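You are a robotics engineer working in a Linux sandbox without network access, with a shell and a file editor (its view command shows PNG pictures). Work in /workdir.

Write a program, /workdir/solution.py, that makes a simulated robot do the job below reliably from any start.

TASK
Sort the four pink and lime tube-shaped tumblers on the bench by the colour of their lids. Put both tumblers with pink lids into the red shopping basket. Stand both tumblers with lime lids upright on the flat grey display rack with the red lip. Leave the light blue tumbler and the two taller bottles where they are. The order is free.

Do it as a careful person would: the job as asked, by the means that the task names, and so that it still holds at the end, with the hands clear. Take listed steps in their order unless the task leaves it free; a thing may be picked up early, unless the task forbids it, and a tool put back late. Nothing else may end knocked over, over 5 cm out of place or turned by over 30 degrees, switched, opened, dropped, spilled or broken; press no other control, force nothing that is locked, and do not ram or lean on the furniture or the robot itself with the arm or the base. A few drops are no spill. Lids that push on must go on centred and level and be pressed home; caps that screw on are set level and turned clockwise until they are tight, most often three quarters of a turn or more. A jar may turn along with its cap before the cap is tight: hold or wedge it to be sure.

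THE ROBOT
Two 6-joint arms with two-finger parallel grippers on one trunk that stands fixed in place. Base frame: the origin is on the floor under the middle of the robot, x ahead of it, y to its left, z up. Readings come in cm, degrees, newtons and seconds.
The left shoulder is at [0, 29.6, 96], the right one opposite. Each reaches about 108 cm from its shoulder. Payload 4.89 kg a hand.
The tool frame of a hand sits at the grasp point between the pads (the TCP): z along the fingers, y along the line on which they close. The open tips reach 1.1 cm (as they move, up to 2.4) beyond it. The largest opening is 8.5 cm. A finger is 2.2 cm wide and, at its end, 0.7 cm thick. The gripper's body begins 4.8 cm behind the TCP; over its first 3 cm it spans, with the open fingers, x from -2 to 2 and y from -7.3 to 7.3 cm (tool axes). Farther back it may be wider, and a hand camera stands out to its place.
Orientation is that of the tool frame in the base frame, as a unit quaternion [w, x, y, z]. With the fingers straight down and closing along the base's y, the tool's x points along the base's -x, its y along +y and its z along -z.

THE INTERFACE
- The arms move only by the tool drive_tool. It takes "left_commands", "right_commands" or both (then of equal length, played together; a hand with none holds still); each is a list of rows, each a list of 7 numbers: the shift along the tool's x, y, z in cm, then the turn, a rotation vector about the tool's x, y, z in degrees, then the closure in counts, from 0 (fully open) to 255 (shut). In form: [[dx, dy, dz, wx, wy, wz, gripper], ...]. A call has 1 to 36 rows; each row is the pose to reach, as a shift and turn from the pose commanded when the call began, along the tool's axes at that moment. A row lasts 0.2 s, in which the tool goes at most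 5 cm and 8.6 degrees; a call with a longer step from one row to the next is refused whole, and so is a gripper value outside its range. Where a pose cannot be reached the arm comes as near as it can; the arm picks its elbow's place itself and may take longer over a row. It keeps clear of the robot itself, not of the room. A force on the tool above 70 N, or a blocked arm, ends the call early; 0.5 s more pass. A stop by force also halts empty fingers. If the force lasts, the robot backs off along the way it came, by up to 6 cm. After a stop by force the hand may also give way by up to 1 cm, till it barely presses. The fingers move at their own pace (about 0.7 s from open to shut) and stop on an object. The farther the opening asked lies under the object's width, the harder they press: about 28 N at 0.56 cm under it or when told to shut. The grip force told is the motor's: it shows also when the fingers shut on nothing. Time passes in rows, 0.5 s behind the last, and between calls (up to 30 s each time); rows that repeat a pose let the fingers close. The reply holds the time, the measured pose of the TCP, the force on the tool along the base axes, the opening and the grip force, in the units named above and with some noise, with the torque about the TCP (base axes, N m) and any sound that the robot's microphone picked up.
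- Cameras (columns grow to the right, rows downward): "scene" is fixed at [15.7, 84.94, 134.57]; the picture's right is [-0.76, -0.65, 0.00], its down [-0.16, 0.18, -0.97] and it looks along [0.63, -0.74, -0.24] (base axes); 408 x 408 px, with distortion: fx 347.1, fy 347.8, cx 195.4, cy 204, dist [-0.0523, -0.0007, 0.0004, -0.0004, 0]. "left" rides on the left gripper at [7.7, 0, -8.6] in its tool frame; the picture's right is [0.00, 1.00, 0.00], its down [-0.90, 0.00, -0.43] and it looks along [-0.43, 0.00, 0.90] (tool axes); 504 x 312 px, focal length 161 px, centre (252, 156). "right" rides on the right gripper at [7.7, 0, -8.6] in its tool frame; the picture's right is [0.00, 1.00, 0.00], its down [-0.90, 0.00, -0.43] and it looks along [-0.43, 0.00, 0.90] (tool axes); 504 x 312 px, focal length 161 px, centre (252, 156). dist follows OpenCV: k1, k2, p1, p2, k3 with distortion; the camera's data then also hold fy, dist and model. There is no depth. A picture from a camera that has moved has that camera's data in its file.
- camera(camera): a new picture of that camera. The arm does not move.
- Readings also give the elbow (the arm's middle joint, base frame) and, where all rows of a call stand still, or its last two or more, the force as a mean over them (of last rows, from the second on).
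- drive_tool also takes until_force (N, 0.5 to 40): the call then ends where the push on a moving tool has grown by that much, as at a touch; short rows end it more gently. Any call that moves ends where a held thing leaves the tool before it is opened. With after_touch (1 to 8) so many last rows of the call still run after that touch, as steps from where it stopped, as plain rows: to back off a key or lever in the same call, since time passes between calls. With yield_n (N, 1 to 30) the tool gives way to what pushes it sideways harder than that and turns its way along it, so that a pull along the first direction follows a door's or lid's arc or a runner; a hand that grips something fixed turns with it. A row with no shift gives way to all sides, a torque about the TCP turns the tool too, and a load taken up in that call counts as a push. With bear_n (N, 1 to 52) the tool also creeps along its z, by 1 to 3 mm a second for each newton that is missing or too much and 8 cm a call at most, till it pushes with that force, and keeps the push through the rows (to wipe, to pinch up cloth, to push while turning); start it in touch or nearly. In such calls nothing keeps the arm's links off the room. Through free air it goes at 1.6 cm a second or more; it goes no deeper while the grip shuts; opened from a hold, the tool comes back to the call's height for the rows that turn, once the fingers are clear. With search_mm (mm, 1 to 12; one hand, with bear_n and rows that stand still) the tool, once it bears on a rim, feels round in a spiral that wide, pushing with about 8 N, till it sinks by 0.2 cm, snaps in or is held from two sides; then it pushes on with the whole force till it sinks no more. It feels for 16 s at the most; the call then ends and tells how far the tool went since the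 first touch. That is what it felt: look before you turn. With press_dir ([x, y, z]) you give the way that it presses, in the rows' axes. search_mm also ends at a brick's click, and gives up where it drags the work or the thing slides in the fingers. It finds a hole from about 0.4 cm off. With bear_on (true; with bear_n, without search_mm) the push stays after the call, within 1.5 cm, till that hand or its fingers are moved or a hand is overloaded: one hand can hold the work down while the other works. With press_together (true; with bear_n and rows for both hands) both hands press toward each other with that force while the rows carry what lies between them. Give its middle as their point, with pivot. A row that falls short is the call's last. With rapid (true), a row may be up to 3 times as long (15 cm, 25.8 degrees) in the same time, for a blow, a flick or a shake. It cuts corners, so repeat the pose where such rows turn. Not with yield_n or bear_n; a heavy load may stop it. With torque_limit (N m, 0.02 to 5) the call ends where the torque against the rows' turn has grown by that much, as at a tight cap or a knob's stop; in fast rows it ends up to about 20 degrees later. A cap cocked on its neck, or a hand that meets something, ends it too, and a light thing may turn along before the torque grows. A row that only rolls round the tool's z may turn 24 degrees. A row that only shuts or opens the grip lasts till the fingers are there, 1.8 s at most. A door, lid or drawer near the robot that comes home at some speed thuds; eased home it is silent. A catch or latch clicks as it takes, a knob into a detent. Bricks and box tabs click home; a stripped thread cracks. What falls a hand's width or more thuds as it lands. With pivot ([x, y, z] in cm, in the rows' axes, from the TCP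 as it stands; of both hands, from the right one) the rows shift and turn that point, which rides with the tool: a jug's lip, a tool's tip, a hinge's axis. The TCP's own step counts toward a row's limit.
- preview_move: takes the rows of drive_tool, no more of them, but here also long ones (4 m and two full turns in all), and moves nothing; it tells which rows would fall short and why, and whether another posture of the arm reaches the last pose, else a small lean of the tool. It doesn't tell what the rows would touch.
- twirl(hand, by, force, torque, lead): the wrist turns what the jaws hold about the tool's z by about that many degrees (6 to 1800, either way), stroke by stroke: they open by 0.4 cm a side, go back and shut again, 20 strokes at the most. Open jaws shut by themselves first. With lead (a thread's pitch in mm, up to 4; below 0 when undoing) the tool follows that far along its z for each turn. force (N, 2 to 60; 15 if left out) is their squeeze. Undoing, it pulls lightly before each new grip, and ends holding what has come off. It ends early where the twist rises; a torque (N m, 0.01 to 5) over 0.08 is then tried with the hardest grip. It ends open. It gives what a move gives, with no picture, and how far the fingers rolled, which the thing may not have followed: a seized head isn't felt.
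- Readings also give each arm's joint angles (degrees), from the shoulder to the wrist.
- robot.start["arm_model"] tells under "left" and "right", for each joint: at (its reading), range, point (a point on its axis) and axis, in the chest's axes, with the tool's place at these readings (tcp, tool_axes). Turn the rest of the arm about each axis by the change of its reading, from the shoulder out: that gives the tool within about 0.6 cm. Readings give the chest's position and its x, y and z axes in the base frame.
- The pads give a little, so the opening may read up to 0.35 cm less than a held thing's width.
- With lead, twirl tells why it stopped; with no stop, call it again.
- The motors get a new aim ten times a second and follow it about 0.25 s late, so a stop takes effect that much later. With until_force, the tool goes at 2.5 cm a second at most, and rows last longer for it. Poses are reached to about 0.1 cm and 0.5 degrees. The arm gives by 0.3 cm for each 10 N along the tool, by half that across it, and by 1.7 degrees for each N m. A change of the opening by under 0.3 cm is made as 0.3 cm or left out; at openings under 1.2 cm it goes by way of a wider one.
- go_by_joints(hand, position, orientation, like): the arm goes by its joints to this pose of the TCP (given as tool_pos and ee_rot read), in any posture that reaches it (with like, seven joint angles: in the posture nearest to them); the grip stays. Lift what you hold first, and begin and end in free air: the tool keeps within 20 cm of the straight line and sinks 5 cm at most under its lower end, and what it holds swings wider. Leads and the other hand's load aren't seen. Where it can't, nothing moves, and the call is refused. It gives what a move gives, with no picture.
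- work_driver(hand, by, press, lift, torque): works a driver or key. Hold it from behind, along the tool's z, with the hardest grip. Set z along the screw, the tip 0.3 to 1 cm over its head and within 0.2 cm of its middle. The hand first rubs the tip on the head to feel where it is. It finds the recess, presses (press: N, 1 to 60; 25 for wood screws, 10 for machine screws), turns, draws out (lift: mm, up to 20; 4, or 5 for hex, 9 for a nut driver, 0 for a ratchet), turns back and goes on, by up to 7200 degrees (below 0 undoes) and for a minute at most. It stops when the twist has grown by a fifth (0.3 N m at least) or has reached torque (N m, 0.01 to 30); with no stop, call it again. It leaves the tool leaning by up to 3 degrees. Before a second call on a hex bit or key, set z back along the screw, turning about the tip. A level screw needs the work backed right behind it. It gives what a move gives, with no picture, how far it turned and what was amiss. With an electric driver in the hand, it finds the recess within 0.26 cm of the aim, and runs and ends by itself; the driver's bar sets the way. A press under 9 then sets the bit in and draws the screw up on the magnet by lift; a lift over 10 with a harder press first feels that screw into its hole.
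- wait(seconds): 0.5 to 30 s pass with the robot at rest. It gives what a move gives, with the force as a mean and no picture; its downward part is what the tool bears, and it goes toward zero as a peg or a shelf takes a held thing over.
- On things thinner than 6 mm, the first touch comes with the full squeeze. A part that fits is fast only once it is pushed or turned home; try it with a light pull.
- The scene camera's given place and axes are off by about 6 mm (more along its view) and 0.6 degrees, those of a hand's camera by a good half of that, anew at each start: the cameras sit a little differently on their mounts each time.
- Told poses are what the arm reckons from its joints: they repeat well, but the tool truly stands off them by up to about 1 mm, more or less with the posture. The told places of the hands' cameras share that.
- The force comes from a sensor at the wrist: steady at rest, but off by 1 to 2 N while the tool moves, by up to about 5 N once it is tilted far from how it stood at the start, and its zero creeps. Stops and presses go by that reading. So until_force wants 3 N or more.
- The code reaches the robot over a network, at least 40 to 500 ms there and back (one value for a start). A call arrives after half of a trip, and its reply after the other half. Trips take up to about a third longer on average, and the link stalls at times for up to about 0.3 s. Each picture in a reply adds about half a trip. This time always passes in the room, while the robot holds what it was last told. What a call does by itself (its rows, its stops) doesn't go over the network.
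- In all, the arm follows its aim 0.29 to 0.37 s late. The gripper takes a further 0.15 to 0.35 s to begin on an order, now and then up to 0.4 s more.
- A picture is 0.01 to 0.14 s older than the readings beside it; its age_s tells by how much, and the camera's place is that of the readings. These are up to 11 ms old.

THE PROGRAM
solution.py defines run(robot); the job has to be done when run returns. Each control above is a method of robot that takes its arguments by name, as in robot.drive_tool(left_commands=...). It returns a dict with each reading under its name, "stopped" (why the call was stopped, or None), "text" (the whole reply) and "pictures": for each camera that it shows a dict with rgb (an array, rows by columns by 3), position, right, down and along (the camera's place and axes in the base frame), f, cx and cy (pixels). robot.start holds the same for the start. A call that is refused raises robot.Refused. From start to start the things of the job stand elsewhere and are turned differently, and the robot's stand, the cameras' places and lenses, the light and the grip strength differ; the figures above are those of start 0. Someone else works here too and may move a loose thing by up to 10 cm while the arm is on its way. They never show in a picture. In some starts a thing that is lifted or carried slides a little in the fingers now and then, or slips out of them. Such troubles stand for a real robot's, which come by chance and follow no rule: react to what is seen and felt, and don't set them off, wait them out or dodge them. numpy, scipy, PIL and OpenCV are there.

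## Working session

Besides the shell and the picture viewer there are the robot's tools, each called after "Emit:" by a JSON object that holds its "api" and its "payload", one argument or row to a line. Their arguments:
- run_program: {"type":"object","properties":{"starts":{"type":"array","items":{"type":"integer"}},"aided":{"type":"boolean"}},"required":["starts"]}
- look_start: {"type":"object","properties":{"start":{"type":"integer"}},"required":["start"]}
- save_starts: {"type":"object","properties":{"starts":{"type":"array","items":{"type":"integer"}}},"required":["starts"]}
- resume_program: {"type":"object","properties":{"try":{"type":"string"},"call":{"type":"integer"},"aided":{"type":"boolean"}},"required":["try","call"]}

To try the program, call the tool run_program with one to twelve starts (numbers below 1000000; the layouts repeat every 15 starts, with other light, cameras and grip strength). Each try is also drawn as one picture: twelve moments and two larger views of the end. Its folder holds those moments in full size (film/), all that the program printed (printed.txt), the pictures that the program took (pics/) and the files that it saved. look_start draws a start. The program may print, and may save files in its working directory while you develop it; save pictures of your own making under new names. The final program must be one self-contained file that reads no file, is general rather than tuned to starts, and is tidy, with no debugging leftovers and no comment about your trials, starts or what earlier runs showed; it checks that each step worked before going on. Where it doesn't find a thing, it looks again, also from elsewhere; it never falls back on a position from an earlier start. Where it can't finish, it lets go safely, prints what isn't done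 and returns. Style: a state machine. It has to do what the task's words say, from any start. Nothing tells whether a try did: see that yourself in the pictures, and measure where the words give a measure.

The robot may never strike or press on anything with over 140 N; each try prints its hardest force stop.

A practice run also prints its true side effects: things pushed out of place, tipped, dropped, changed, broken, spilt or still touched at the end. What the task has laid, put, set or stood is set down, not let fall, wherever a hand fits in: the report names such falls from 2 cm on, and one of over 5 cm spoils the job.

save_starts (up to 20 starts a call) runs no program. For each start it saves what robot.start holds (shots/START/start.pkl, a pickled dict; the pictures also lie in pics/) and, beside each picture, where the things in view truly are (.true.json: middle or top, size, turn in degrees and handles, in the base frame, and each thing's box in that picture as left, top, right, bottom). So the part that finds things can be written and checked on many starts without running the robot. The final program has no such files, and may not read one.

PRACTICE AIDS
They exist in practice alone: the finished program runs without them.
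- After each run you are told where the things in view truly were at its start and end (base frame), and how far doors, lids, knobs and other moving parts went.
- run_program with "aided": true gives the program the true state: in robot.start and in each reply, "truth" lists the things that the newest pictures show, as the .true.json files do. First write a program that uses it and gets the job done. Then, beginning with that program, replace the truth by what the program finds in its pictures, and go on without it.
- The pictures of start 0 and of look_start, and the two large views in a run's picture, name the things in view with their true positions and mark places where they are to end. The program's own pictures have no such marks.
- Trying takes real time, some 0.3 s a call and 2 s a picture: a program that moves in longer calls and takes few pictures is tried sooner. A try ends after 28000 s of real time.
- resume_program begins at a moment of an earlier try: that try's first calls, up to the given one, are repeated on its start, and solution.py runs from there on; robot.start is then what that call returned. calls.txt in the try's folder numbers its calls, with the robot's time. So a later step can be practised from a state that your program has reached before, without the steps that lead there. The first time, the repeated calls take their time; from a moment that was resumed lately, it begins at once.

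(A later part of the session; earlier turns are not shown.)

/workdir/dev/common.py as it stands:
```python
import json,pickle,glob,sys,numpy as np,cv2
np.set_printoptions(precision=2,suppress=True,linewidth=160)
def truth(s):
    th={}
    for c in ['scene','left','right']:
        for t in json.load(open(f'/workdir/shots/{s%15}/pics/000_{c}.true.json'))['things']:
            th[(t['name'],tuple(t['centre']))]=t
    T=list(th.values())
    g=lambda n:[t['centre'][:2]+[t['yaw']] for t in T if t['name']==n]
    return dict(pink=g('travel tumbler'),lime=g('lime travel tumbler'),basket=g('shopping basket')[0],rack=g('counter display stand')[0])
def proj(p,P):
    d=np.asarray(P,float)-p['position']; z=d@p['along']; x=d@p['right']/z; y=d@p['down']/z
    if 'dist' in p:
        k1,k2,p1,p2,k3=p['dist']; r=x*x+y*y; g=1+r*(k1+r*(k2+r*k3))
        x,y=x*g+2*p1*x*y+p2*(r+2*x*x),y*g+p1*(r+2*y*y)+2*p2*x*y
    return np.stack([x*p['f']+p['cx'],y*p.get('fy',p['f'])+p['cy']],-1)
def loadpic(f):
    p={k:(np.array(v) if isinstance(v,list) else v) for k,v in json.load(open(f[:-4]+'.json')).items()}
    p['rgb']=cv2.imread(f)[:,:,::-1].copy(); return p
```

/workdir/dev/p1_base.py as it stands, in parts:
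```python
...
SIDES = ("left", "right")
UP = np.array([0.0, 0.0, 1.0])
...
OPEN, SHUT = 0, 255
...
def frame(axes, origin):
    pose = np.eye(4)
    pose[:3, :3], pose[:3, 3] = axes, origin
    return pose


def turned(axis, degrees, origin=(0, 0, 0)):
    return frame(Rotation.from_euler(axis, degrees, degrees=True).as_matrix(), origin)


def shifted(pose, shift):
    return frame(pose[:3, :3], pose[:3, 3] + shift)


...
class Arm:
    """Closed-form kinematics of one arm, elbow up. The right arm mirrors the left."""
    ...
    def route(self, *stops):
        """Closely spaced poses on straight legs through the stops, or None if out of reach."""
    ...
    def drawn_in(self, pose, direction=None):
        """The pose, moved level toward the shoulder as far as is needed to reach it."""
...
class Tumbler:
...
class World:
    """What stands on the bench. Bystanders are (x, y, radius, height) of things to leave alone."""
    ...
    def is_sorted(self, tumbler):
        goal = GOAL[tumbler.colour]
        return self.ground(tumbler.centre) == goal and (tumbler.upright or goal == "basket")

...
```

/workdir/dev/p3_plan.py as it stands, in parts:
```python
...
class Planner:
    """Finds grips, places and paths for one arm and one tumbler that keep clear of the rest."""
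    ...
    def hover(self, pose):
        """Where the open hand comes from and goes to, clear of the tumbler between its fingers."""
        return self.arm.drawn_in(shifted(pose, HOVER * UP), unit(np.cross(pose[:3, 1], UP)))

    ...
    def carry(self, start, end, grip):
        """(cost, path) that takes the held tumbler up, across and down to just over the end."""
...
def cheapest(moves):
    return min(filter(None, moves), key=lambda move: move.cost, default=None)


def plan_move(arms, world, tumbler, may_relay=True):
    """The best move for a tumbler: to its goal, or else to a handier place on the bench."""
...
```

```bash
cd /workdir; cat > dev/p4_drive.py <<'EOF'


# ---------------------------------------------------------------- motion

ROW_TIME, ROWS_PER_CALL = 0.2, 36
FREE_SPEED, CARRY_SPEED, CAREFUL_SPEED = 22.0, 14.0, 6.0


def paced(path, speed):
    """Picks poses along a path, one for each row, starting and ending gently."""
    turns = Rotation.from_matrix(path[:, :3, :3])
    between = (turns[:-1].inv() * turns[1:]).as_rotvec()
    rows = np.maximum(np.linalg.norm(np.diff(path[:, :3, 3], axis=0), axis=1) / (speed * ROW_TIME),
                      np.degrees(np.linalg.norm(between, axis=1)) / min(8.0, 1 + speed / 3))
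    clock = np.concatenate([[0], np.cumsum(rows + 1e-6)])
    count = int(np.ceil(clock[-1])) + 2
    steps = np.minimum(3, np.minimum(np.arange(1, count + 1), np.arange(count, 0, -1)))
    at = np.interp(np.cumsum(steps) / steps.sum() * clock[-1], clock, np.arange(len(path)))
    leg = np.minimum(at.astype(int), len(path) - 2)
    part = (at - leg)[:, None]
    poses = path[leg].copy()
    poses[:, :3, 3] += part * (path[leg + 1, :3, 3] - path[leg, :3, 3])
    poses[:, :3, :3] = (turns[leg] * Rotation.from_rotvec(part * between[leg])).as_matrix()
    return poses


class Driver:
    """Sends poses given in the base frame to the robot and keeps its newest readings."""

    def __init__(self, robot):
        self.robot, self.reading = robot, robot.start
        self.closure = dict.fromkeys(SIDES, OPEN)

    def pose(self, arm):
        w, x, y, z = self.reading[arm.side + "_ee_rot"]
        return frame(Rotation.from_quat([x, y, z, w]).as_matrix(), self.reading[arm.side + "_tool_pos"])

    def opening(self, arm):
        return self.reading[arm.side + "_grip_width"]

    def lift_force(self, arm):
        return self.reading[arm.side + "_force"][2]

    def send(self, poses_by_arm, **options):
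        """Plays the poses, one a row. Tells whether they ran to their end without a stop."""
        count = max(map(len, poses_by_arm.values()))
        for chunk in np.array_split(np.arange(count), -(-count // ROWS_PER_CALL)):
            commands = {}
            for arm, poses in poses_by_arm.items():
                local = np.linalg.inv(self.pose(arm)) @ poses[np.minimum(chunk, len(poses) - 1)]
                commands[arm.side + "_commands"] = np.column_stack([
                    local[:, :3, 3], Rotation.from_matrix(local[:, :3, :3]).as_rotvec(degrees=True),
                    np.full(len(chunk), self.closure[arm.side])]).tolist()
            self.reading = self.robot.drive_tool(**commands, **options)
            if self.reading["stopped"]:
                return False
        return True

    def follow(self, arm, path, speed, **options):
        return self.send({arm: paced(path, speed)}, **options)

    def go(self, arm, pose, speed, **options):
        """A short straight move from where the tool is."""
        return self.follow(arm, np.array([self.pose(arm), pose]), speed, **options)

    def set_fingers(self, arm, closure):
        self.closure[arm.side] = closure
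        self.send({arm: np.array([self.pose(arm)] * 4)})

    def pause(self, seconds):
        self.reading = self.robot.wait(seconds=seconds)
EOF
cat > dev/aided.py <<'EOF'

import pickle
np.set_printoptions(precision=2,suppress=True)
def run(robot):
    arms={s:Arm(s,robot.start) for s in SIDES}
    d=Driver(robot); shots=[]
    def things(r):
        t=r['truth']; return t['things'] if isinstance(t,dict) else t
    def cam(c,tag):
        r=robot.camera(camera=c); shots.append((tag,c,r['pictures'][c],things(r),{k:v for k,v in d.reading.items() if k!='pictures'})); return things(r)
    def log(tag,arm):
        r=d.reading; s=arm.side; p=d.pose(arm)[:3,3]
        near=sorted([t for t in things(r) if 'travel' in t['name']],key=lambda t:np.linalg.norm(t['centre']-p))[:1]
        print(tag,r['clock'],p,'w',d.opening(arm),r[s+'_grasp_force'],'F',r[s+'_force'],'T',r[s+'_ft_torque'],r['stopped'] or '',[(t['centre']-p,t['tilt']) for t in near],[l for l in r['text'].split('\n') if 'ound' in l or 'heard' in l])
    for k in range(8):
        d.send({a:paced(a.route(d.pose(a),a.lookout),FREE_SPEED) for a in arms.values()})
        T={(t['name'],tuple(np.round(t['centre']))):t for c in ('left','right') for t in cam(c,'survey')}.values()
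        g=lambda n:[t for t in T if t['name']==n]
        P=lambda t:turned('z',t['yaw'],(*t['centre'][:2],80))
        w=World(P(g('shopping basket')[0]),P(g('counter display stand')[0]),[Tumbler(c,frame(np.eye(3),np.add(t['centre'],(0,0,.3)))) for c,n in (('pink','travel tumbler'),('lime','lime travel tumbler')) for t in g(n) if t['tilt']<10])
        todo=[t for t in w.tumblers if not w.is_sorted(t)]
        m=cheapest([plan_move(arms,w,t) for t in todo])
        if not m: break
        a=m.arm; o=SIDES[a.side=='left']; pl=Planner(a,arms[o],w,m.tumbler); pick=m.tumbler.pose@m.grip
        print('==',m.tumbler.colour,a.side,m.ground,round(m.cost,1))
        h=pl.hover(pick)
        d.follow(a,a.route(d.pose(a),a.drawn_in(shifted(h,8*UP)),h),FREE_SPEED)
        tt=[t for t in cam(a.side,'hover') if 'travel' in t['name'] and np.linalg.norm(t['centre']-m.tumbler.centre)<.8]
        log('hover',a)
        if not tt: print('MOVED'); continue
        d.go(a,pick,CAREFUL_SPEED,until_force=6); cam(a.side,'pregrip'); log('down',a)
        d.set_fingers(a,SHUT); cam(a.side,'grip'); log('shut',a)
        if d.opening(a)>4:
            path=pl.carry(pick,m.place,m.grip)[1]
            d.follow(a,path,CARRY_SPEED); log('carried',a); d.pause(.5); cam(o,'watch'); cam(a.side,'carried'); log('wait',a)
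        if d.opening(a)>4:
            d.go(a,shifted(m.place,-UP),1.2,until_force=4); log('touch',a); d.pause(.5); cam(a.side,'touch'); log('wait',a)
        d.set_fingers(a,OPEN); log('open',a)
        h=pl.hover(d.pose(a))
        d.follow(a,a.route(d.pose(a),h,a.drawn_in(shifted(h,8*UP))),CARRY_SPEED)
    pickle.dump(shots,open('shots.pkl','wb'))
EOF
cat dev/p1_base.py dev/p3_plan.py dev/p4_drive.py dev/aided.py > solution.py
```

```text
(no output)
```

Emit:
{"api": "run_program", "payload": {
  "starts": [13],
  "aided": true
}}

```text
start 13: the program ran to its end; ended at 176 s after 96 calls; force stops 0; side effects: none; picture: runs/005_start13/film.png
truly, at the start (base frame, cm): travel tumbler middle [85.0, 0.7, 89.7], turned -171.0 degrees; shopping basket middle [92.0, -31.0, 91.5], turned 90.0 degrees; travel tumbler middle [90.0, -7.0, 89.7], turned 0.0 degrees; lime travel tumbler middle [82.5, 33.4, 89.7], turned -53.0 degrees; counter display stand middle [104.1, 17.5, 83.6], turned -88.0 degrees; lime travel tumbler middle [84.0, 12.3, 89.7], turned -28.0 degrees
truly, at the end (base frame, cm): travel tumbler middle [92.1, -23.5, 90.1], turned -140.0 degrees; shopping basket middle [92.0, -31.0, 91.5], turned 90.0 degrees; travel tumbler middle [92.2, -36.5, 90.1], turned 30.0 degrees; lime travel tumbler middle [100.8, 6.7, 91.9], turned -68.0 degrees; counter display stand middle [104.1, 17.5, 83.6], turned -88.0 degrees; lime travel tumbler middle [100.1, 23.9, 91.9], turned -18.0 degrees; shopping basket right handle middle [91.9, -14.8, 103.4], turned to 90.0 degrees (shut 90.0, open -12.0); tumbler lid middle [92.1, -23.5, 98.9], turned -140.0 degrees
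truly, parts that move: shopping basket right handle turns from 90 (shut) to -12 (open) degrees: 90 at the start, 90 to 90 on the way, 90 at the end; print key slides from 0 (shut) to 2 (open) mm: -0 at the start, -0 to -0 on the way, -0 at the end; power key slides from 0 (shut) to 2 (open) mm: -0 at the start, -0 to -0 on the way, -0 at the end; shopping basket left handle turns from 90 (shut) to -12 (open) degrees: 90 at the start, 90 to 90 on the way, 90 at the end
open 108.5 [ 91.99 -23.46 100.94] w 8.53 0.2 F [0.1, 0.1, 0.5] T [0.02, 0.01, 0.02]  [(array([  0.11,  -0.04, -10.84]), 0)] []
== pink left bench 8.6
hover 118.0 [ 90.24  -3.25 105.79] w 8.53 0.1 F [0.1, -1.7, 0.9] T [0.23, 0.06, 0.03]  [(array([ -0.24,  -3.75, -16.09]), 0)] []
down 123.5 [90.05 -7.05 95.78] w 8.53 0.1 F [-0.3, -1.8, 0.0] T [0.12, 0.01, 0.07]  [(array([-0.05,  0.05, -6.08]), 0)] []
shut 125.7 [90.04 -7.06 95.82] w 5.58 30.9 F [-0.2, -1.2, 0.2] T [0.1, 0.04, 0.04]  [(array([-0.04,  0.06, -6.12]), 0)] []
carried 129.6 [75.05  0.1  98.85] w 5.58 30.5 F [-0.1, -1.2, -1.2] T [0.14, 0.06, 0.16]  [(array([-0.05,  0.  , -6.15]), 1)] []
wait 130.7 [75.05  0.1  98.84] w 5.58 31.1 F [-0.2, -1.2, -1.2] T [0.15, 0.06, 0.18]  [(array([-0.05,  0.  , -6.14]), 1)] []
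touch 134.8 [74.98  0.03 95.86] w 5.58 30.4 F [0.2, -1.4, 1.4] T [0.15, 0.05, 0.13] stopped in row 17 (left hand): the force on the tool changed by as much as was asked; the commanded pose now lies on the row's line, as far along as the tool got [(array([-0.08, -0.03, -6.16]), 1)] []
wait 135.9 [74.98  0.04 95.86] w 5.58 30.8 F [0.4, -1.4, 0.9] T [0.14, 0.03, 0.12]  [(array([-0.08, -0.04, -6.16]), 1)] []
open 138.2 [74.97  0.03 95.86] w 8.53 0.0 F [0.2, -1.2, 0.6] T [0.13, 0.08, 0.14]  [(array([-0.07, -0.13, -6.16]), 0)] []
== pink right basket 1.9
hover 147.2 [ 75.04   0.05 106.76] w 8.53 0.0 F [0.3, -0.7, 1.1] T [0.05, 0.09, 0.08]  [(array([ -0.14,  -0.15, -17.06]), 0)] []
down 152.2 [74.86 -0.15 96.57] w 8.53 0.0 F [0.0, -0.6, 0.8] T [0.06, 0.04, 0.05]  [(array([ 0.04,  0.05, -6.87]), 0)] []
shut 154.5 [74.85 -0.16 96.58] w 5.58 30.4 F [0.2, -0.4, 1.0] T [0.01, 0.07, 0.05]  [(array([ 0.05,  0.06, -6.88]), 0)] []
carried 162.4 [ 92.06 -36.36 100.01] w 5.58 30.2 F [0.9, 0.0, -2.0] T [0.04, 0.07, 0.06]  [(array([ 0.14,  0.06, -6.91]), 0)] []
wait 163.4 [ 92.07 -36.36 100.01] w 5.58 30.2 F [0.9, 0.2, -1.8] T [0.01, 0.08, 0.05]  [(array([ 0.13,  0.06, -6.91]), 0)] []
touch 167.6 [ 92.05 -36.51  96.98] w 5.58 30.2 F [1.2, -0.8, 0.8] T [0.11, -0.03, 0.1] stopped in row 17 (right hand): the force on the tool changed by as much as was asked; the commanded pose now lies on the row's line, as far along as the tool got [(array([ 0.15,  0.01, -6.88]), 0)] []
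wait 168.7 [ 92.05 -36.5   96.98] w 5.58 30.0 F [1.0, -0.6, 0.4] T [0.1, -0.04, 0.07]  [(array([ 0.15,  0.  , -6.88]), 0)] []
open 170.8 [ 92.05 -36.5   96.98] w 8.53 0.0 F [0.3, -0.6, 0.3] T [0.1, 0.0, 0.07]  [(array([ 0.15,  0.  , -6.88]), 0)] []
```

```bash
cd /workdir; sed -i 's/^import pickle$/import pickle, builtins\ndef print(*a):\n    with open("log.txt","a") as f: builtins.print(*a,file=f)/; s/r\[.stopped.\] or ..,/(r["stopped"] or "")[:75],/' dev/aided.py; cat dev/p1_base.py dev/p3_plan.py dev/p4_drive.py dev/aided.py > solution.py; grep -n "stopped" dev/aided.py | cut -c1-200
```

```text
16:        print(tag,r['clock'],p,'w',d.opening(arm),r[s+'_grasp_force'],'F',r[s+'_force'],'T',r[s+'_ft_torque'],(r["stopped"] or "")[:75],[(t['centre']-p,t['tilt']) for t in near],[l for l in r['text
```

Emit:
{"api": "run_program", "payload": {
  "starts": [0,1,2,3,4,5,7,9,11,12],
  "aided": true
}}

```text
start 0: the program ran to its end; ended at 200 s after 96 calls; force stops 0; side effects: none; picture: runs/006_start0/film.png
truly, at the start (base frame, cm): travel tumbler middle [78.1, -3.7, 89.7], turned 134.0 degrees; shopping basket middle [92.0, -31.0, 91.5], turned 90.0 degrees; travel tumbler middle [98.4, -2.5, 89.7], turned -98.0 degrees; lime travel tumbler middle [71.1, 13.8, 89.7], turned -5.0 degrees; counter display stand middle [102.0, 23.0, 83.6], turned -90.0 degrees; lime travel tumbler middle [65.9, 0.5, 89.7], turned -80.0 degrees; tumbler lid middle [65.9, 0.5, 98.5], turned -80.0 degrees
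truly, at the end (base frame, cm): travel tumbler middle [92.0, -23.4, 90.1], turned -176.0 degrees; shopping basket middle [92.0, -31.0, 91.5], turned 90.0 degrees; travel tumbler middle [92.0, -36.4, 90.1], turned -119.0 degrees; lime travel tumbler middle [103.3, 25.2, 91.9], turned 5.0 degrees; counter display stand middle [102.0, 23.0, 83.6], turned -90.0 degrees; lime travel tumbler middle [98.2, 12.3, 91.9], turned -70.0 degrees; shopping basket right handle middle [91.9, -14.8, 103.4], turned to 90.0 degrees (shut 90.0, open -12.0); tumbler lid middle [92.0, -23.4, 98.9], turned -176.0 degrees
truly, parts that move: shopping basket right handle turns from 90 (shut) to -12 (open) degrees: 90 at the start, 90 to 90 on the way, 90 at the end; print key slides from 0 (shut) to 2 (open) mm: -0 at the start, -0 to -0 on the way, -0 at the end; shopping basket left handle turns from 90 (shut) to -12 (open) degrees: 90 at the start, 90 to 90 on the way, 90 at the end

start 1: the program ran to its end; ended at 207 s after 111 calls; force stops 0; side effects: none; picture: runs/006_start1/film.png
truly, at the start (base frame, cm): travel tumbler middle [70.1, -3.8, 89.7], turned 161.0 degrees; shopping basket middle [92.0, -26.0, 91.5], turned 90.0 degrees; travel tumbler middle [91.5, 2.9, 89.7], turned 162.0 degrees; lime travel tumbler middle [77.5, 21.8, 89.7], turned -11.0 degrees; counter display stand middle [101.8, 33.7, 83.6], turned 100.0 degrees; lime travel tumbler middle [79.4, 5.2, 89.7], turned -86.0 degrees
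truly, at the end (base frame, cm): travel tumbler middle [92.1, -18.4, 90.1], turned 151.0 degrees; shopping basket middle [92.0, -26.0, 91.5], turned 90.0 degrees; travel tumbler middle [92.1, -31.6, 90.1], turned 176.0 degrees; lime travel tumbler middle [104.5, 40.5, 91.9], turned -1.0 degrees; counter display stand middle [101.8, 33.7, 83.6], turned 100.0 degrees; lime travel tumbler middle [100.0, 22.4, 91.9], turned -71.0 degrees; shopping basket left handle middle [91.9, -42.2, 103.4], turned to 90.0 degrees (shut 90.0, open -12.0); shopping basket right handle middle [91.9, -9.8, 103.4], turned to 90.0 degrees (shut 90.0, open -12.0); tumbler lid middle [92.1, -31.6, 98.9], turned 176.0 degrees; tumbler lid middle [92.1, -18.4, 98.9], turned 151.0 degrees
truly, parts that move: shopping basket left handle turns from 90 (shut) to -12 (open) degrees: 90 at the start, 90 to 90 on the way, 90 at the end; shopping basket right handle turns from 90 (shut) to -12 (open) degrees: 90 at the start, 90 to 90 on the way, 90 at the end; print key slides from 0 (shut) to 2 (open) mm: -0 at the start, -0 to -0 on the way, -0 at the end; label roll lid turns from 0 (shut) to 105 (open) degrees: -0 at the start, -0 to -0 on the way, -0 at the end

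start 2: the program ran to its end; ended at 165 s after 78 calls; force stops 0; side effects: none; picture: runs/006_start2/film.png
truly, at the start (base frame, cm): travel tumbler middle [65.8, -8.1, 89.7], turned 72.0 degrees; shopping basket middle [92.0, -36.0, 91.5], turned 90.0 degrees; travel tumbler middle [86.1, -5.1, 89.7], turned -89.0 degrees; lime travel tumbler middle [67.0, 19.7, 89.7], turned 48.0 degrees; counter display stand middle [99.8, 20.9, 83.6], turned -89.0 degrees; lime travel tumbler middle [79.5, 7.9, 89.7], turned 84.0 degrees
truly, at the end (base frame, cm): travel tumbler middle [91.8, -28.3, 90.1], turned 56.0 degrees; shopping basket middle [92.0, -36.0, 91.5], turned 90.0 degrees; travel tumbler middle [92.0, -41.4, 90.1], turned -68.0 degrees; lime travel tumbler middle [95.9, 22.8, 91.9], turned 53.0 degrees; counter display stand middle [99.8, 20.9, 83.6], turned -89.0 degrees; lime travel tumbler middle [96.2, 10.1, 91.9], turned 89.0 degrees; shopping basket right handle middle [91.9, -19.8, 103.4], turned to 90.0 degrees (shut 90.0, open -12.0); tumbler lid middle [91.8, -28.3, 98.9], turned 56.0 degrees
truly, parts that move: shopping basket right handle turns from 90 (shut) to -12 (open) degrees: 90 at the start, 90 to 90 on the way, 90 at the end; shopping basket left handle turns from 90 (shut) to -12 (open) degrees: 90 at the start, 90 to 90 on the way, 90 at the end

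start 3: the program ran to its end; ended at 177 s after 93 calls; force stops 0; side effects: none; picture: runs/006_start3/film.png
truly, at the start (base frame, cm): travel tumbler middle [71.5, -22.2, 89.7], turned 24.0 degrees; shopping basket middle [92.0, -31.0, 91.5], turned 90.0 degrees; travel tumbler middle [90.0, -7.0, 89.7], turned 0.0 degrees; lime travel tumbler middle [78.0, 18.1, 89.7], turned -77.0 degrees; counter display stand middle [99.8, 28.5, 83.6], turned -81.0 degrees; lime travel tumbler middle [64.5, -4.2, 89.7], turned -161.0 degrees; tumbler lid middle [71.5, -22.2, 98.5], turned 24.0 degrees; tumbler lid middle [64.5, -4.2, 98.5], turned -161.0 degrees; tumbler lid middle [78.0, 18.1, 98.5], turned -77.0 degrees
truly, at the end (base frame, cm): travel tumbler middle [92.0, -23.3, 90.1], turned 35.0 degrees; shopping basket middle [92.0, -31.0, 91.5], turned 90.0 degrees; travel tumbler middle [92.1, -36.4, 90.1], turned 30.0 degrees; lime travel tumbler middle [99.6, 22.1, 91.9], turned -72.0 degrees; counter display stand middle [99.8, 28.5, 83.6], turned -81.0 degrees; lime travel tumbler middle [101.8, 39.8, 91.9], turned -125.0 degrees; shopping basket right handle middle [91.9, -14.8, 103.4], turned to 90.0 degrees (shut 90.0, open -12.0); tumbler lid middle [92.0, -23.3, 98.9], turned 35.0 degrees
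truly, parts that move: shopping basket right handle turns from 90 (shut) to -12 (open) degrees: 90 at the start, 90 to 90 on the way, 90 at the end; print key slides from 0 (shut) to 2 (open) mm: -0 at the start, -0 to -0 on the way, -0 at the end; power key slides from 0 (shut) to 2 (open) mm: -0 at the start, -0 to -0 on the way, -0 at the end; label roll lid turns from 0 (shut) to 105 (open) degrees: -0 at the start, -0 to -0 on the way, -0 at the end; shopping basket left handle turns from 90 (shut) to -12 (open) degrees: 90 at the start, 90 to 90 on the way, 90 at the end

start 4: the program ran to its end; ended at 156 s after 77 calls; force stops 0; side effects: none; picture: runs/006_start4/film.png
truly, at the start (base frame, cm): travel tumbler middle [66.0, -10.1, 89.7], turned 70.0 degrees; shopping basket middle [92.0, -36.0, 91.5], turned 90.0 degrees; travel tumbler middle [85.6, -7.7, 89.7], turned 138.0 degrees; lime travel tumbler middle [83.4, 18.6, 89.7], turned -15.0 degrees; counter display stand middle [102.0, 18.0, 83.6], turned -90.0 degrees; lime travel tumbler middle [74.1, 5.3, 89.7], turned -52.0 degrees
truly, at the end (base frame, cm): travel tumbler middle [91.9, -28.4, 90.1], turned 55.0 degrees; shopping basket middle [92.0, -36.0, 91.5], turned 90.0 degrees; travel tumbler middle [92.2, -41.6, 90.1], turned -157.0 degrees; lime travel tumbler middle [98.2, 22.3, 91.9], turned -10.0 degrees; counter display stand middle [102.0, 18.0, 83.6], turned -90.0 degrees; lime travel tumbler middle [98.3, 7.2, 91.9], turned -47.0 degrees; shopping basket right handle middle [91.9, -19.8, 103.4], turned to 90.0 degrees (shut 90.0, open -12.0); tumbler lid middle [91.9, -28.4, 98.9], turned 55.0 degrees
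truly, parts that move: shopping basket right handle turns from 90 (shut) to -12 (open) degrees: 90 at the start, 90 to 90 on the way, 90 at the end; print key slides from 0 (shut) to 2 (open) mm: -0 at the start, -0 to -0 on the way, -0 at the end; shopping basket left handle turns from 90 (shut) to -12 (open) degrees: 90 at the start, 90 to 90 on the way, 90 at the end

start 5: the program ran to its end; ended at 139 s after 75 calls; force stops 0; side effects: none; picture: runs/006_start5/film.png
truly, at the start (base frame, cm): travel tumbler middle [72.1, -1.6, 89.7], turned -27.0 degrees; shopping basket middle [85.4, -43.0, 91.5], turned -89.0 degrees; travel tumbler middle [90.3, -10.2, 89.7], turned -95.0 degrees; lime travel tumbler middle [65.0, 22.9, 89.7], turned 35.0 degrees; counter display stand middle [102.0, 23.0, 83.6], turned -90.0 degrees; lime travel tumbler middle [70.3, 7.8, 89.7], turned -128.0 degrees; tumbler lid middle [65.0, 22.9, 98.5], turned 35.0 degrees; tumbler lid middle [70.3, 7.8, 98.5], turned -128.0 degrees
truly, at the end (base frame, cm): travel tumbler middle [85.3, -35.3, 90.1], turned -37.0 degrees; shopping basket middle [85.4, -43.0, 91.5], turned -89.0 degrees; travel tumbler middle [85.6, -50.6, 90.1], turned -125.0 degrees; lime travel tumbler middle [98.3, 12.3, 91.9], turned 25.0 degrees; counter display stand middle [102.0, 23.0, 83.6], turned -90.0 degrees; lime travel tumbler middle [103.2, 25.1, 91.9], turned -113.0 degrees; shopping basket left handle middle [85.3, -26.8, 103.4], turned to 90.0 degrees (shut 90.0, open -12.0); tumbler lid middle [85.3, -35.3, 98.9], turned -37.0 degrees
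truly, parts that move: shopping basket left handle turns from 90 (shut) to -12 (open) degrees: 90 at the start, 90 to 90 on the way, 90 at the end; print key slides from 0 (shut) to 2 (open) mm: -0 at the start, -0 to -0 on the way, -0 at the end; shopping basket right handle turns from 90 (shut) to -12 (open) degrees: 90 at the start, 90 to 90 on the way, 90 at the end

start 7: the program ran to its end; ended at 203 s after 81 calls; force stops 0; side effects: none; picture: runs/006_start7/film.png
truly, at the start (base frame, cm): travel tumbler middle [83.2, -2.5, 89.7], turned -25.0 degrees; shopping basket middle [90.5, -27.1, 91.5], turned -180.0 degrees; travel tumbler middle [94.3, -4.8, 89.7], turned 8.0 degrees; lime travel tumbler middle [69.3, 22.3, 89.7], turned -112.0 degrees; counter display stand middle [107.0, 23.0, 83.6], turned -90.0 degrees; lime travel tumbler middle [86.8, 9.5, 89.7], turned 117.0 degrees
truly, at the end (base frame, cm): travel tumbler middle [98.0, -27.2, 90.1], turned 0.0 degrees; shopping basket middle [90.5, -27.1, 91.5], turned -180.0 degrees; travel tumbler middle [84.9, -27.1, 90.1], turned 58.0 degrees; lime travel tumbler middle [103.2, 12.3, 91.9], turned -117.0 degrees; counter display stand middle [107.0, 23.0, 83.6], turned -90.0 degrees; lime travel tumbler middle [103.1, 29.5, 91.9], turned 127.0 degrees; shopping basket right handle middle [74.3, -27.2, 103.4], turned to 90.0 degrees (shut 90.0, open -12.0); tumbler lid middle [84.9, -27.1, 98.9], turned 58.0 degrees
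truly, parts that move: shopping basket right handle turns from 90 (shut) to -12 (open) degrees: 90 at the start, 90 to 90 on the way, 90 at the end; shopping basket left handle turns from 90 (shut) to -12 (open) degrees: 90 at the start, 90 to 90 on the way, 90 at the end; print key slides from 0 (shut) to 2 (open) mm: -0 at the start, -0 to -0 on the way, -0 at the end; power key slides from 0 (shut) to 2 (open) mm: -0 at the start, -0 to -0 on the way, -0 at the end

start 9: the program ran to its end; ended at 169 s after 78 calls; force stops 0; side effects: none; picture: runs/006_start9/film.png
truly, at the start (base frame, cm): travel tumbler middle [71.2, -7.3, 89.7], turned 142.0 degrees; shopping basket middle [97.0, -31.0, 91.5], turned 90.0 degrees; travel tumbler middle [90.9, -2.2, 89.7], turned -16.0 degrees; lime travel tumbler middle [80.9, 30.8, 89.7], turned 30.0 degrees; counter display stand middle [107.0, 23.0, 83.6], turned -90.0 degrees; lime travel tumbler middle [74.4, 17.4, 89.7], turned -7.0 degrees; tumbler lid middle [71.2, -7.3, 98.5], turned 142.0 degrees
truly, at the end (base frame, cm): travel tumbler middle [97.1, -23.5, 90.1], turned 136.0 degrees; shopping basket middle [97.0, -31.0, 91.5], turned 90.0 degrees; travel tumbler middle [99.7, -38.7, 90.1], turned 29.0 degrees; lime travel tumbler middle [103.2, 12.2, 91.9], turned 15.0 degrees; counter display stand middle [107.0, 23.0, 83.6], turned -90.0 degrees; lime travel tumbler middle [103.2, 29.4, 91.9], turned -2.0 degrees
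truly, parts that move: shopping basket right handle turns from 90 (shut) to -12 (open) degrees: 90 at the start, 90 to 90 on the way, 90 at the end; label roll lid turns from 0 (shut) to 105 (open) degrees: -0 at the start, -0 to -0 on the way, -0 at the end; print key slides from 0 (shut) to 2 (open) mm: -0 at the start, -0 to -0 on the way, -0 at the end; shopping basket left handle turns from 90 (shut) to -12 (open) degrees: 90 at the start, 90 to 90 on the way, 90 at the end

start 11: the program ran to its end; ended at 168 s after 93 calls; force stops 0; side effects: none; picture: runs/006_start11/film.png
truly, at the start (base frame, cm): travel tumbler middle [79.2, 0.9, 89.7], turned 81.0 degrees; shopping basket middle [92.0, -31.0, 91.5], turned 90.0 degrees; travel tumbler middle [99.9, -4.2, 89.7], turned -159.0 degrees; lime travel tumbler middle [80.7, 28.6, 89.7], turned 99.0 degrees; counter display stand middle [102.0, 23.0, 83.6], turned -90.0 degrees; lime travel tumbler middle [71.8, 11.7, 89.7], turned -93.0 degrees
truly, at the end (base frame, cm): travel tumbler middle [92.1, -23.4, 90.1], turned 36.0 degrees; shopping basket middle [92.0, -31.0, 91.5], turned 90.0 degrees; travel tumbler middle [91.9, -36.6, 90.1], turned -164.0 degrees; lime travel tumbler middle [103.3, 25.1, 91.9], turned 94.0 degrees; counter display stand middle [102.0, 23.0, 83.6], turned -90.0 degrees; lime travel tumbler middle [98.2, 12.2, 91.9], turned -93.0 degrees; shopping basket right handle middle [91.9, -14.8, 103.4], turned to 90.0 degrees (shut 90.0, open -12.0); tumbler lid middle [92.1, -23.4, 98.9], turned 36.0 degrees
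truly, parts that move: shopping basket right handle turns from 90 (shut) to -12 (open) degrees: 90 at the start, 90 to 90 on the way, 90 at the end; print key slides from 0 (shut) to 2 (open) mm: -0 at the start, -0 to -0 on the way, -0 at the end; shopping basket left handle turns from 90 (shut) to -12 (open) degrees: 90 at the start, 90 to 90 on the way, 90 at the end

start 12: the program ran to its end; ended at 211 s after 99 calls; force stops 0; side effects: none; picture: runs/006_start12/film.png
truly, at the start (base frame, cm): travel tumbler middle [84.1, 3.4, 89.7], turned -2.0 degrees; shopping basket middle [92.0, -26.0, 91.5], turned 90.0 degrees; travel tumbler middle [101.0, 2.3, 89.7], turned 63.0 degrees; lime travel tumbler middle [76.5, 34.6, 89.7], turned 177.0 degrees; counter display stand middle [102.0, 28.0, 83.6], turned -90.0 degrees; lime travel tumbler middle [79.2, 15.3, 89.7], turned -92.0 degrees
truly, at the end (base frame, cm): travel tumbler middle [91.9, -18.3, 90.1], turned 58.0 degrees; shopping basket middle [92.0, -26.0, 91.5], turned 90.0 degrees; travel tumbler middle [92.0, -31.6, 90.1], turned 78.0 degrees; lime travel tumbler middle [103.3, 38.8, 91.9], turned 177.0 degrees; counter display stand middle [102.0, 28.0, 83.6], turned -90.0 degrees; lime travel tumbler middle [103.2, 23.5, 91.9], turned -82.0 degrees; shopping basket right handle middle [91.9, -9.8, 103.4], turned to 90.0 degrees (shut 90.0, open -12.0); shopping basket left handle middle [91.9, -42.2, 103.4], turned to 90.0 degrees (shut 90.0, open -12.0); tumbler lid middle [92.0, -31.6, 98.9], turned 78.0 degrees; tumbler lid middle [91.9, -18.3, 98.9], turned 58.0 degrees
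truly, parts that move: shopping basket left handle turns from 90 (shut) to -12 (open) degrees: 90 at the start, 90 to 90 on the way, 90 at the end; shopping basket right handle turns from 90 (shut) to -12 (open) degrees: 90 at the start, 90 to 90 on the way, 90 at the end; print key slides from 0 (shut) to 2 (open) mm: -0 at the start, -0 to -0 on the way, -0 at the end; label roll lid turns from 0 (shut) to 105 (open) degrees: -0 at the start, -0 to -0 on the way, -0 at the end
```

```bash
cd /workdir; grep -c MOVED runs/006*/log.txt | tr '\n' ' '; grep -h "^down.*stopped" runs/006*/log.txt; grep -h -v "\[\]$" runs/006*/log.txt | grep -v "^==" | head; cat > dev/t4.py <<'EOF'
from common import *
for f in sorted(glob.glob('runs/006*/shots.pkl')):
    S=pickle.load(open(f,'rb')); out=[]
    for tag,c,p,T,r in S:
        if tag in('grip','carried','touch'):
            pos=np.array(r[c+'_tool_pos']); t=min([t for t in T if 'travel' in t['name']],key=lambda t:np.linalg.norm(t['centre']-pos)); d=t['centre']-pos
            if tag=='grip': z0=d[2]; F0=r[c+'_force'][2]; out.append('|w%.2f'%r[c+'_grip_width'])
            else: out.append('%.1f/%d/%.1f'%(d[2]-z0,t['tilt'],r[c+'_force'][2]-F0))
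    print(f[9:16],' '.join(out))
EOF
python3 dev/t4.py; grep -B3 -A6 -E "MOVED|^shut.* w 0" runs/006_start1/log.txt | cut -c1-170
```

```text
runs/006_start0/log.txt:0 runs/006_start1/log.txt:0 runs/006_start11/log.txt:0 runs/006_start12/log.txt:0 runs/006_start2/log.txt:0 runs/006_start3/log.txt:0 runs/006_start4/log.txt:0 runs/006_start5/log.txt:0 runs/006_start7/log.txt:0 runs/006_start9/log.txt:0 start0/ |w5.64 0.0/0/-1.6 -0.0/0/0.1 |w5.68 -0.0/0/-2.0 -0.0/0/-0.4 |w5.61 -0.0/0/-4.8 -0.0/0/-3.7 |w5.54 0.1/0/-2.1 -0.0/0/-0.3 |w5.64 -0.0/0/-1.9 -0.0/0/-0.4
start1/ |w5.55 0.0/0/-4.7 0.0/0/-2.3 |w5.55 -10.2/0/0.0 |w5.55 0.1/0/-2.4 0.0/0/-0.2 |w5.62 0.0/1/-2.5 -0.0/0/-0.2 |w5.59 -0.1/0/-1.5 0.0/0/-1.5 |w5.55 -0.0/0/-3.5 -0.1/0/-2.2
start11 |w5.60 0.0/1/-2.0 -0.0/0/0.3 |w5.60 0.0/0/-2.5 -0.0/0/-0.1 |w5.60 0.0/0/-2.3 0.0/0/-0.3 |w5.40 0.0/0/-2.0 -0.0/0/-0.3 |w5.64 -0.0/1/-2.4 -0.0/0/-0.2
start12 |w5.60 0.0/0/-2.2 0.0/0/-0.1 |w5.60 0.0/0/-1.5 -0.0/1/0.8 |w5.56 0.0/0/-2.1 -0.0/0/-0.2 |w5.44 0.0/0/-1.8 -0.0/0/-0.1 |w5.60 -0.0/0/-2.5 -0.0/0/-2.0
start2/ |w5.59 0.0/1/-1.3 -0.0/0/0.2 |w5.59 -0.0/1/-2.9 -0.0/0/0.0 |w5.69 -0.0/0/-2.3 -0.0/1/-1.1 |w5.59 -0.1/0/-2.5 -0.1/0/-0.5
start3/ |w5.61 -0.0/0/-1.4 -0.0/0/0.1 |w5.57 -0.0/0/-1.5 -0.0/0/0.8 |w5.61 0.0/0/-2.1 0.0/0/-0.2 |w5.57 -0.0/1/0.2 -0.0/0/2.6 |w5.57 0.0/0/-3.4 0.0/0/-1.4
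start4/ |w5.60 -0.0/0/-4.2 -0.0/0/-2.1 |w5.60 0.0/1/-1.9 -0.0/0/0.0 |w5.73 0.0/0/-1.8 -0.0/0/0.5 |w5.57 0.0/0/-2.3 -0.0/0/-0.9
start5/ |w5.64 0.0/0/-1.6 0.0/0/0.7 |w5.68 -0.0/0/-2.3 -0.0/0/-0.4 |w5.60 -0.0/1/-2.0 0.0/0/-0.4 |w5.60 -0.1/0/-4.9 -0.0/0/-3.0
start7/ |w5.60 0.0/1/-1.9 -0.0/1/-0.1 |w5.57 -0.0/0/-1.9 -0.0/0/-0.2 |w5.63 -0.0/0/-4.9 -0.0/0/-3.2 |w5.73 -0.0/0/-3.3 -0.0/0/-1.5
start9/ |w5.60 0.0/1/-1.5 -0.0/0/-0.5 |w5.52 -0.0/0/-2.1 -0.0/0/-0.7 |w5.60 0.0/0/-2.2 -0.0/0/-0.6 |w5.56 -0.0/0/-2.6 -0.0/0/-1.0
```

```bash
cd /workdir; sed -n 10,21p runs/006_start1/log.txt | cut -c1-250; python3 - <<'EOF'
import pickle
S=pickle.load(open('runs/006_start1/shots.pkl','rb'))
from PIL import Image
W=Image.new('RGB',(504*3,312*2))
for k,i in enumerate((9,10,11,13,12,26)):
    print(S[i][0],end=' '); W.paste(Image.fromarray(S[i][2]['rgb']),((k%3)*504,(k//3)*312))
W.save('v/a.png')
EOF
```

```text
== lime left rack 0.7
hover 43.0 [ 77.6   21.66 106.66] w 8.51 0.1 F [1.7, -1.0, 0.6] T [0.09, 0.19, 0.0]  [(array([ -0.1 ,   0.14, -16.96]), 0)] []
down 48.1 [77.49 21.87 96.55] w 8.51 0.0 F [1.6, -0.8, 0.4] T [0.07, 0.16, -0.02]  [(array([ 0.01, -0.07, -6.85]), 0)] []
shut 50.4 [77.49 21.86 96.57] w 5.55 43.1 F [1.3, -0.6, 0.0] T [0.06, 0.09, -0.04]  [(array([ 0.01, -0.16, -6.87]), 0)] []
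carried 52.5 [ 79.61  23.26 106.74] w 2.63 2.1 F [1.5, -1.3, -0.5] T [0.1, 0.1, 0.02] stopped in row 6 (left hand): the held thing left the tool; the commanded p [(array([ -2.01,  -2.06, -17.04]), 1)] []
wait 53.6 [ 79.6   23.25 106.75] w 0.0 34.3 F [1.4, -0.9, 0.0] T [0.06, 0.13, 0.0]  [(array([ -2.1 ,  -2.05, -17.05]), 0)] []
open 56.3 [ 79.6   23.25 106.75] w 8.51 0.0 F [1.6, -1.5, -0.2] T [0.11, 0.13, 0.03]  [(array([ -2.1 ,  -2.05, -17.05]), 0)] []
== lime left rack 0.7
hover 65.9 [ 77.67  21.34 106.69] w 8.51 0.0 F [1.7, -1.6, -0.4] T [0.13, 0.14, 0.05]  [(array([ -0.17,  -0.14, -16.99]), 0)] []
down 71.0 [77.47 21.24 96.57] w 8.51 0.0 F [1.7, -1.2, 0.7] T [0.13, 0.21, 0.0]  [(array([ 0.03, -0.04, -6.87]), 0)] []
shut 73.3 [77.47 21.27 96.58] w 5.55 43.4 F [1.8, -0.5, 0.4] T [0.05, 0.21, -0.04]  [(array([ 0.03, -0.07, -6.88]), 0)] []
carried 78.2 [104.43  40.58 101.87] w 5.55 43.5 F [1.6, -0.1, -1.6] T [-0.01, 0.18, -0.04]  [(array([ 0.07, -0.18, -6.77]), 0)] []
survey hover pregrip watch grip pregrip 
```

View /workdir/v/a.png

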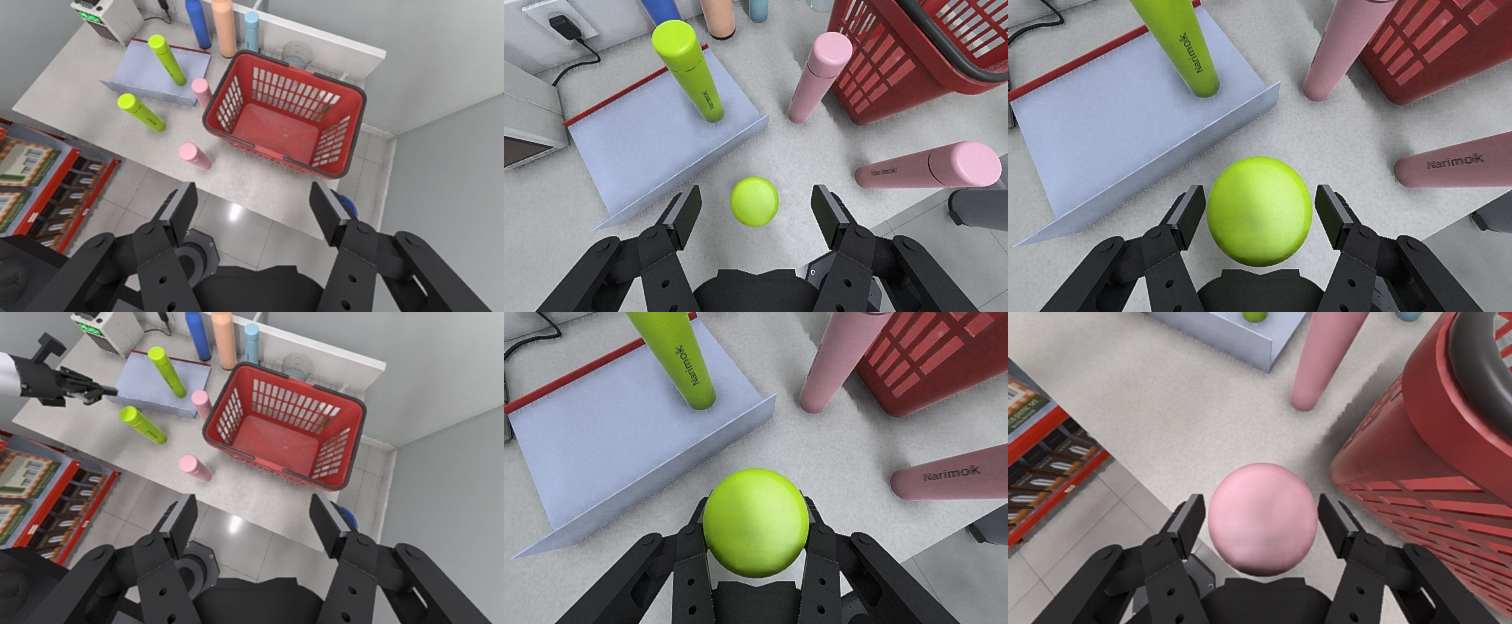

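```bash
cd /workdir; cat > dev/t5.py <<'EOF'
from common import *
rows={}
for f in sorted(glob.glob('runs/006*/shots.pkl')):
    s=int(f.split('start')[1].split('/')[0]); t=truth(s)
    S=pickle.load(open(f,'rb'))
    now=[x['centre'][:2] for k in (0,1) for x in S[k][3] if 'travel' in x['name'] or x['name'] in('shopping basket','counter display stand')]
    for q in t['pink']+t['lime']+[t['basket'],t['rack']]:
        if np.linalg.norm(np.array(now)-q[:2],axis=1).min()>.5: print(s,'moved/not seen',q)
    for tag,c,p,T,r in S[:2]:
        im=cv2.GaussianBlur(p['rgb'].astype(np.float32),(0,0),1)
        def at(P):
            uv=proj(p,np.atleast_2d(P)).astype(int); return np.median(im[uv[:,1].clip(0,311),uv[:,0].clip(0,503)],0)
        G=np.array([(x,y,80) for x in range(68,88,2) for y in range(-10,60,2)]); b=at(G)
        def add(n,P):
            v=at(P)/b; rows.setdefault(n,[]).append([np.log(v[0]/v[1]),np.log(v[2]/v[1]),v[0],v[1]])
        rows.setdefault('bench',[]).append([np.log(b[0]/b[1]),np.log(b[2]/b[1]),b[0],b[1]])
        add('rack',[(t['rack'][0]+i,t['rack'][1]+j,82.5) for i in(-5,0,5) for j in (-8,0,8)])
        if c=='left':
            for n in('pink','lime'):
                for q in t[n]:
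                    add(n+' top',(*q[:2],100))
                    if n=='pink' or q[1]<10: add(n+' low',(*q[:2],80))
        else:
            for i in (-5,0,5): add('bfloor',(t['basket'][0]+i,t['basket'][1],80.5))
for n,v in rows.items(): v=np.array(v); print(n,'logRG',np.percentile(v[:,0],[0,10,50,90,100]),'logBG',np.percentile(v[:,1],[0,10,50,90,100]),'R',np.percentile(v[:,2],[0,50,100]),'G',np.percentile(v[:,3],[0,50,100]))
EOF
python3 dev/t5.py
```

```text
bench logRG [-0.04 -0.01  0.02  0.07  0.08] logBG [-0.18 -0.17 -0.12 -0.06 -0.04] R [108.78 155.59 185.89] G [105.84 149.84 186.99]
rack logRG [-0.08 -0.07 -0.06 -0.05 -0.03] logBG [0.16 0.17 0.18 0.21 0.24] R [0.98 1.02 1.06] G [1.05 1.08 1.15]
pink top logRG [0.22 0.23 0.26 0.27 0.29] logBG [0.11 0.12 0.13 0.15 0.15] R [1.2  1.39 1.49] G [0.89 1.09 1.13]
pink low logRG [-0.19  0.24  0.29  0.31  0.32] logBG [-1.2  -0.    0.06  0.11  0.14] R [0.66 0.83 1.2 ] G [0.49 0.63 1.45]
lime top logRG [-0.23 -0.22 -0.19 -0.14 -0.11] logBG [-1.51 -1.44 -1.05 -0.76 -0.69] R [1.11 1.22 1.33] G [1.34 1.46 1.6 ]
lime low logRG [-0.21 -0.21 -0.19 -0.16 -0.16] logBG [-1.08 -0.99 -0.83 -0.79 -0.74] R [0.63 0.73 0.8 ] G [0.74 0.86 0.99]
bfloor logRG [0.65 0.67 0.73 0.77 0.8 ] logBG [0.02 0.03 0.06 0.09 0.11] R [0.8  0.95 1.06] G [0.39 0.46 0.52]
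```

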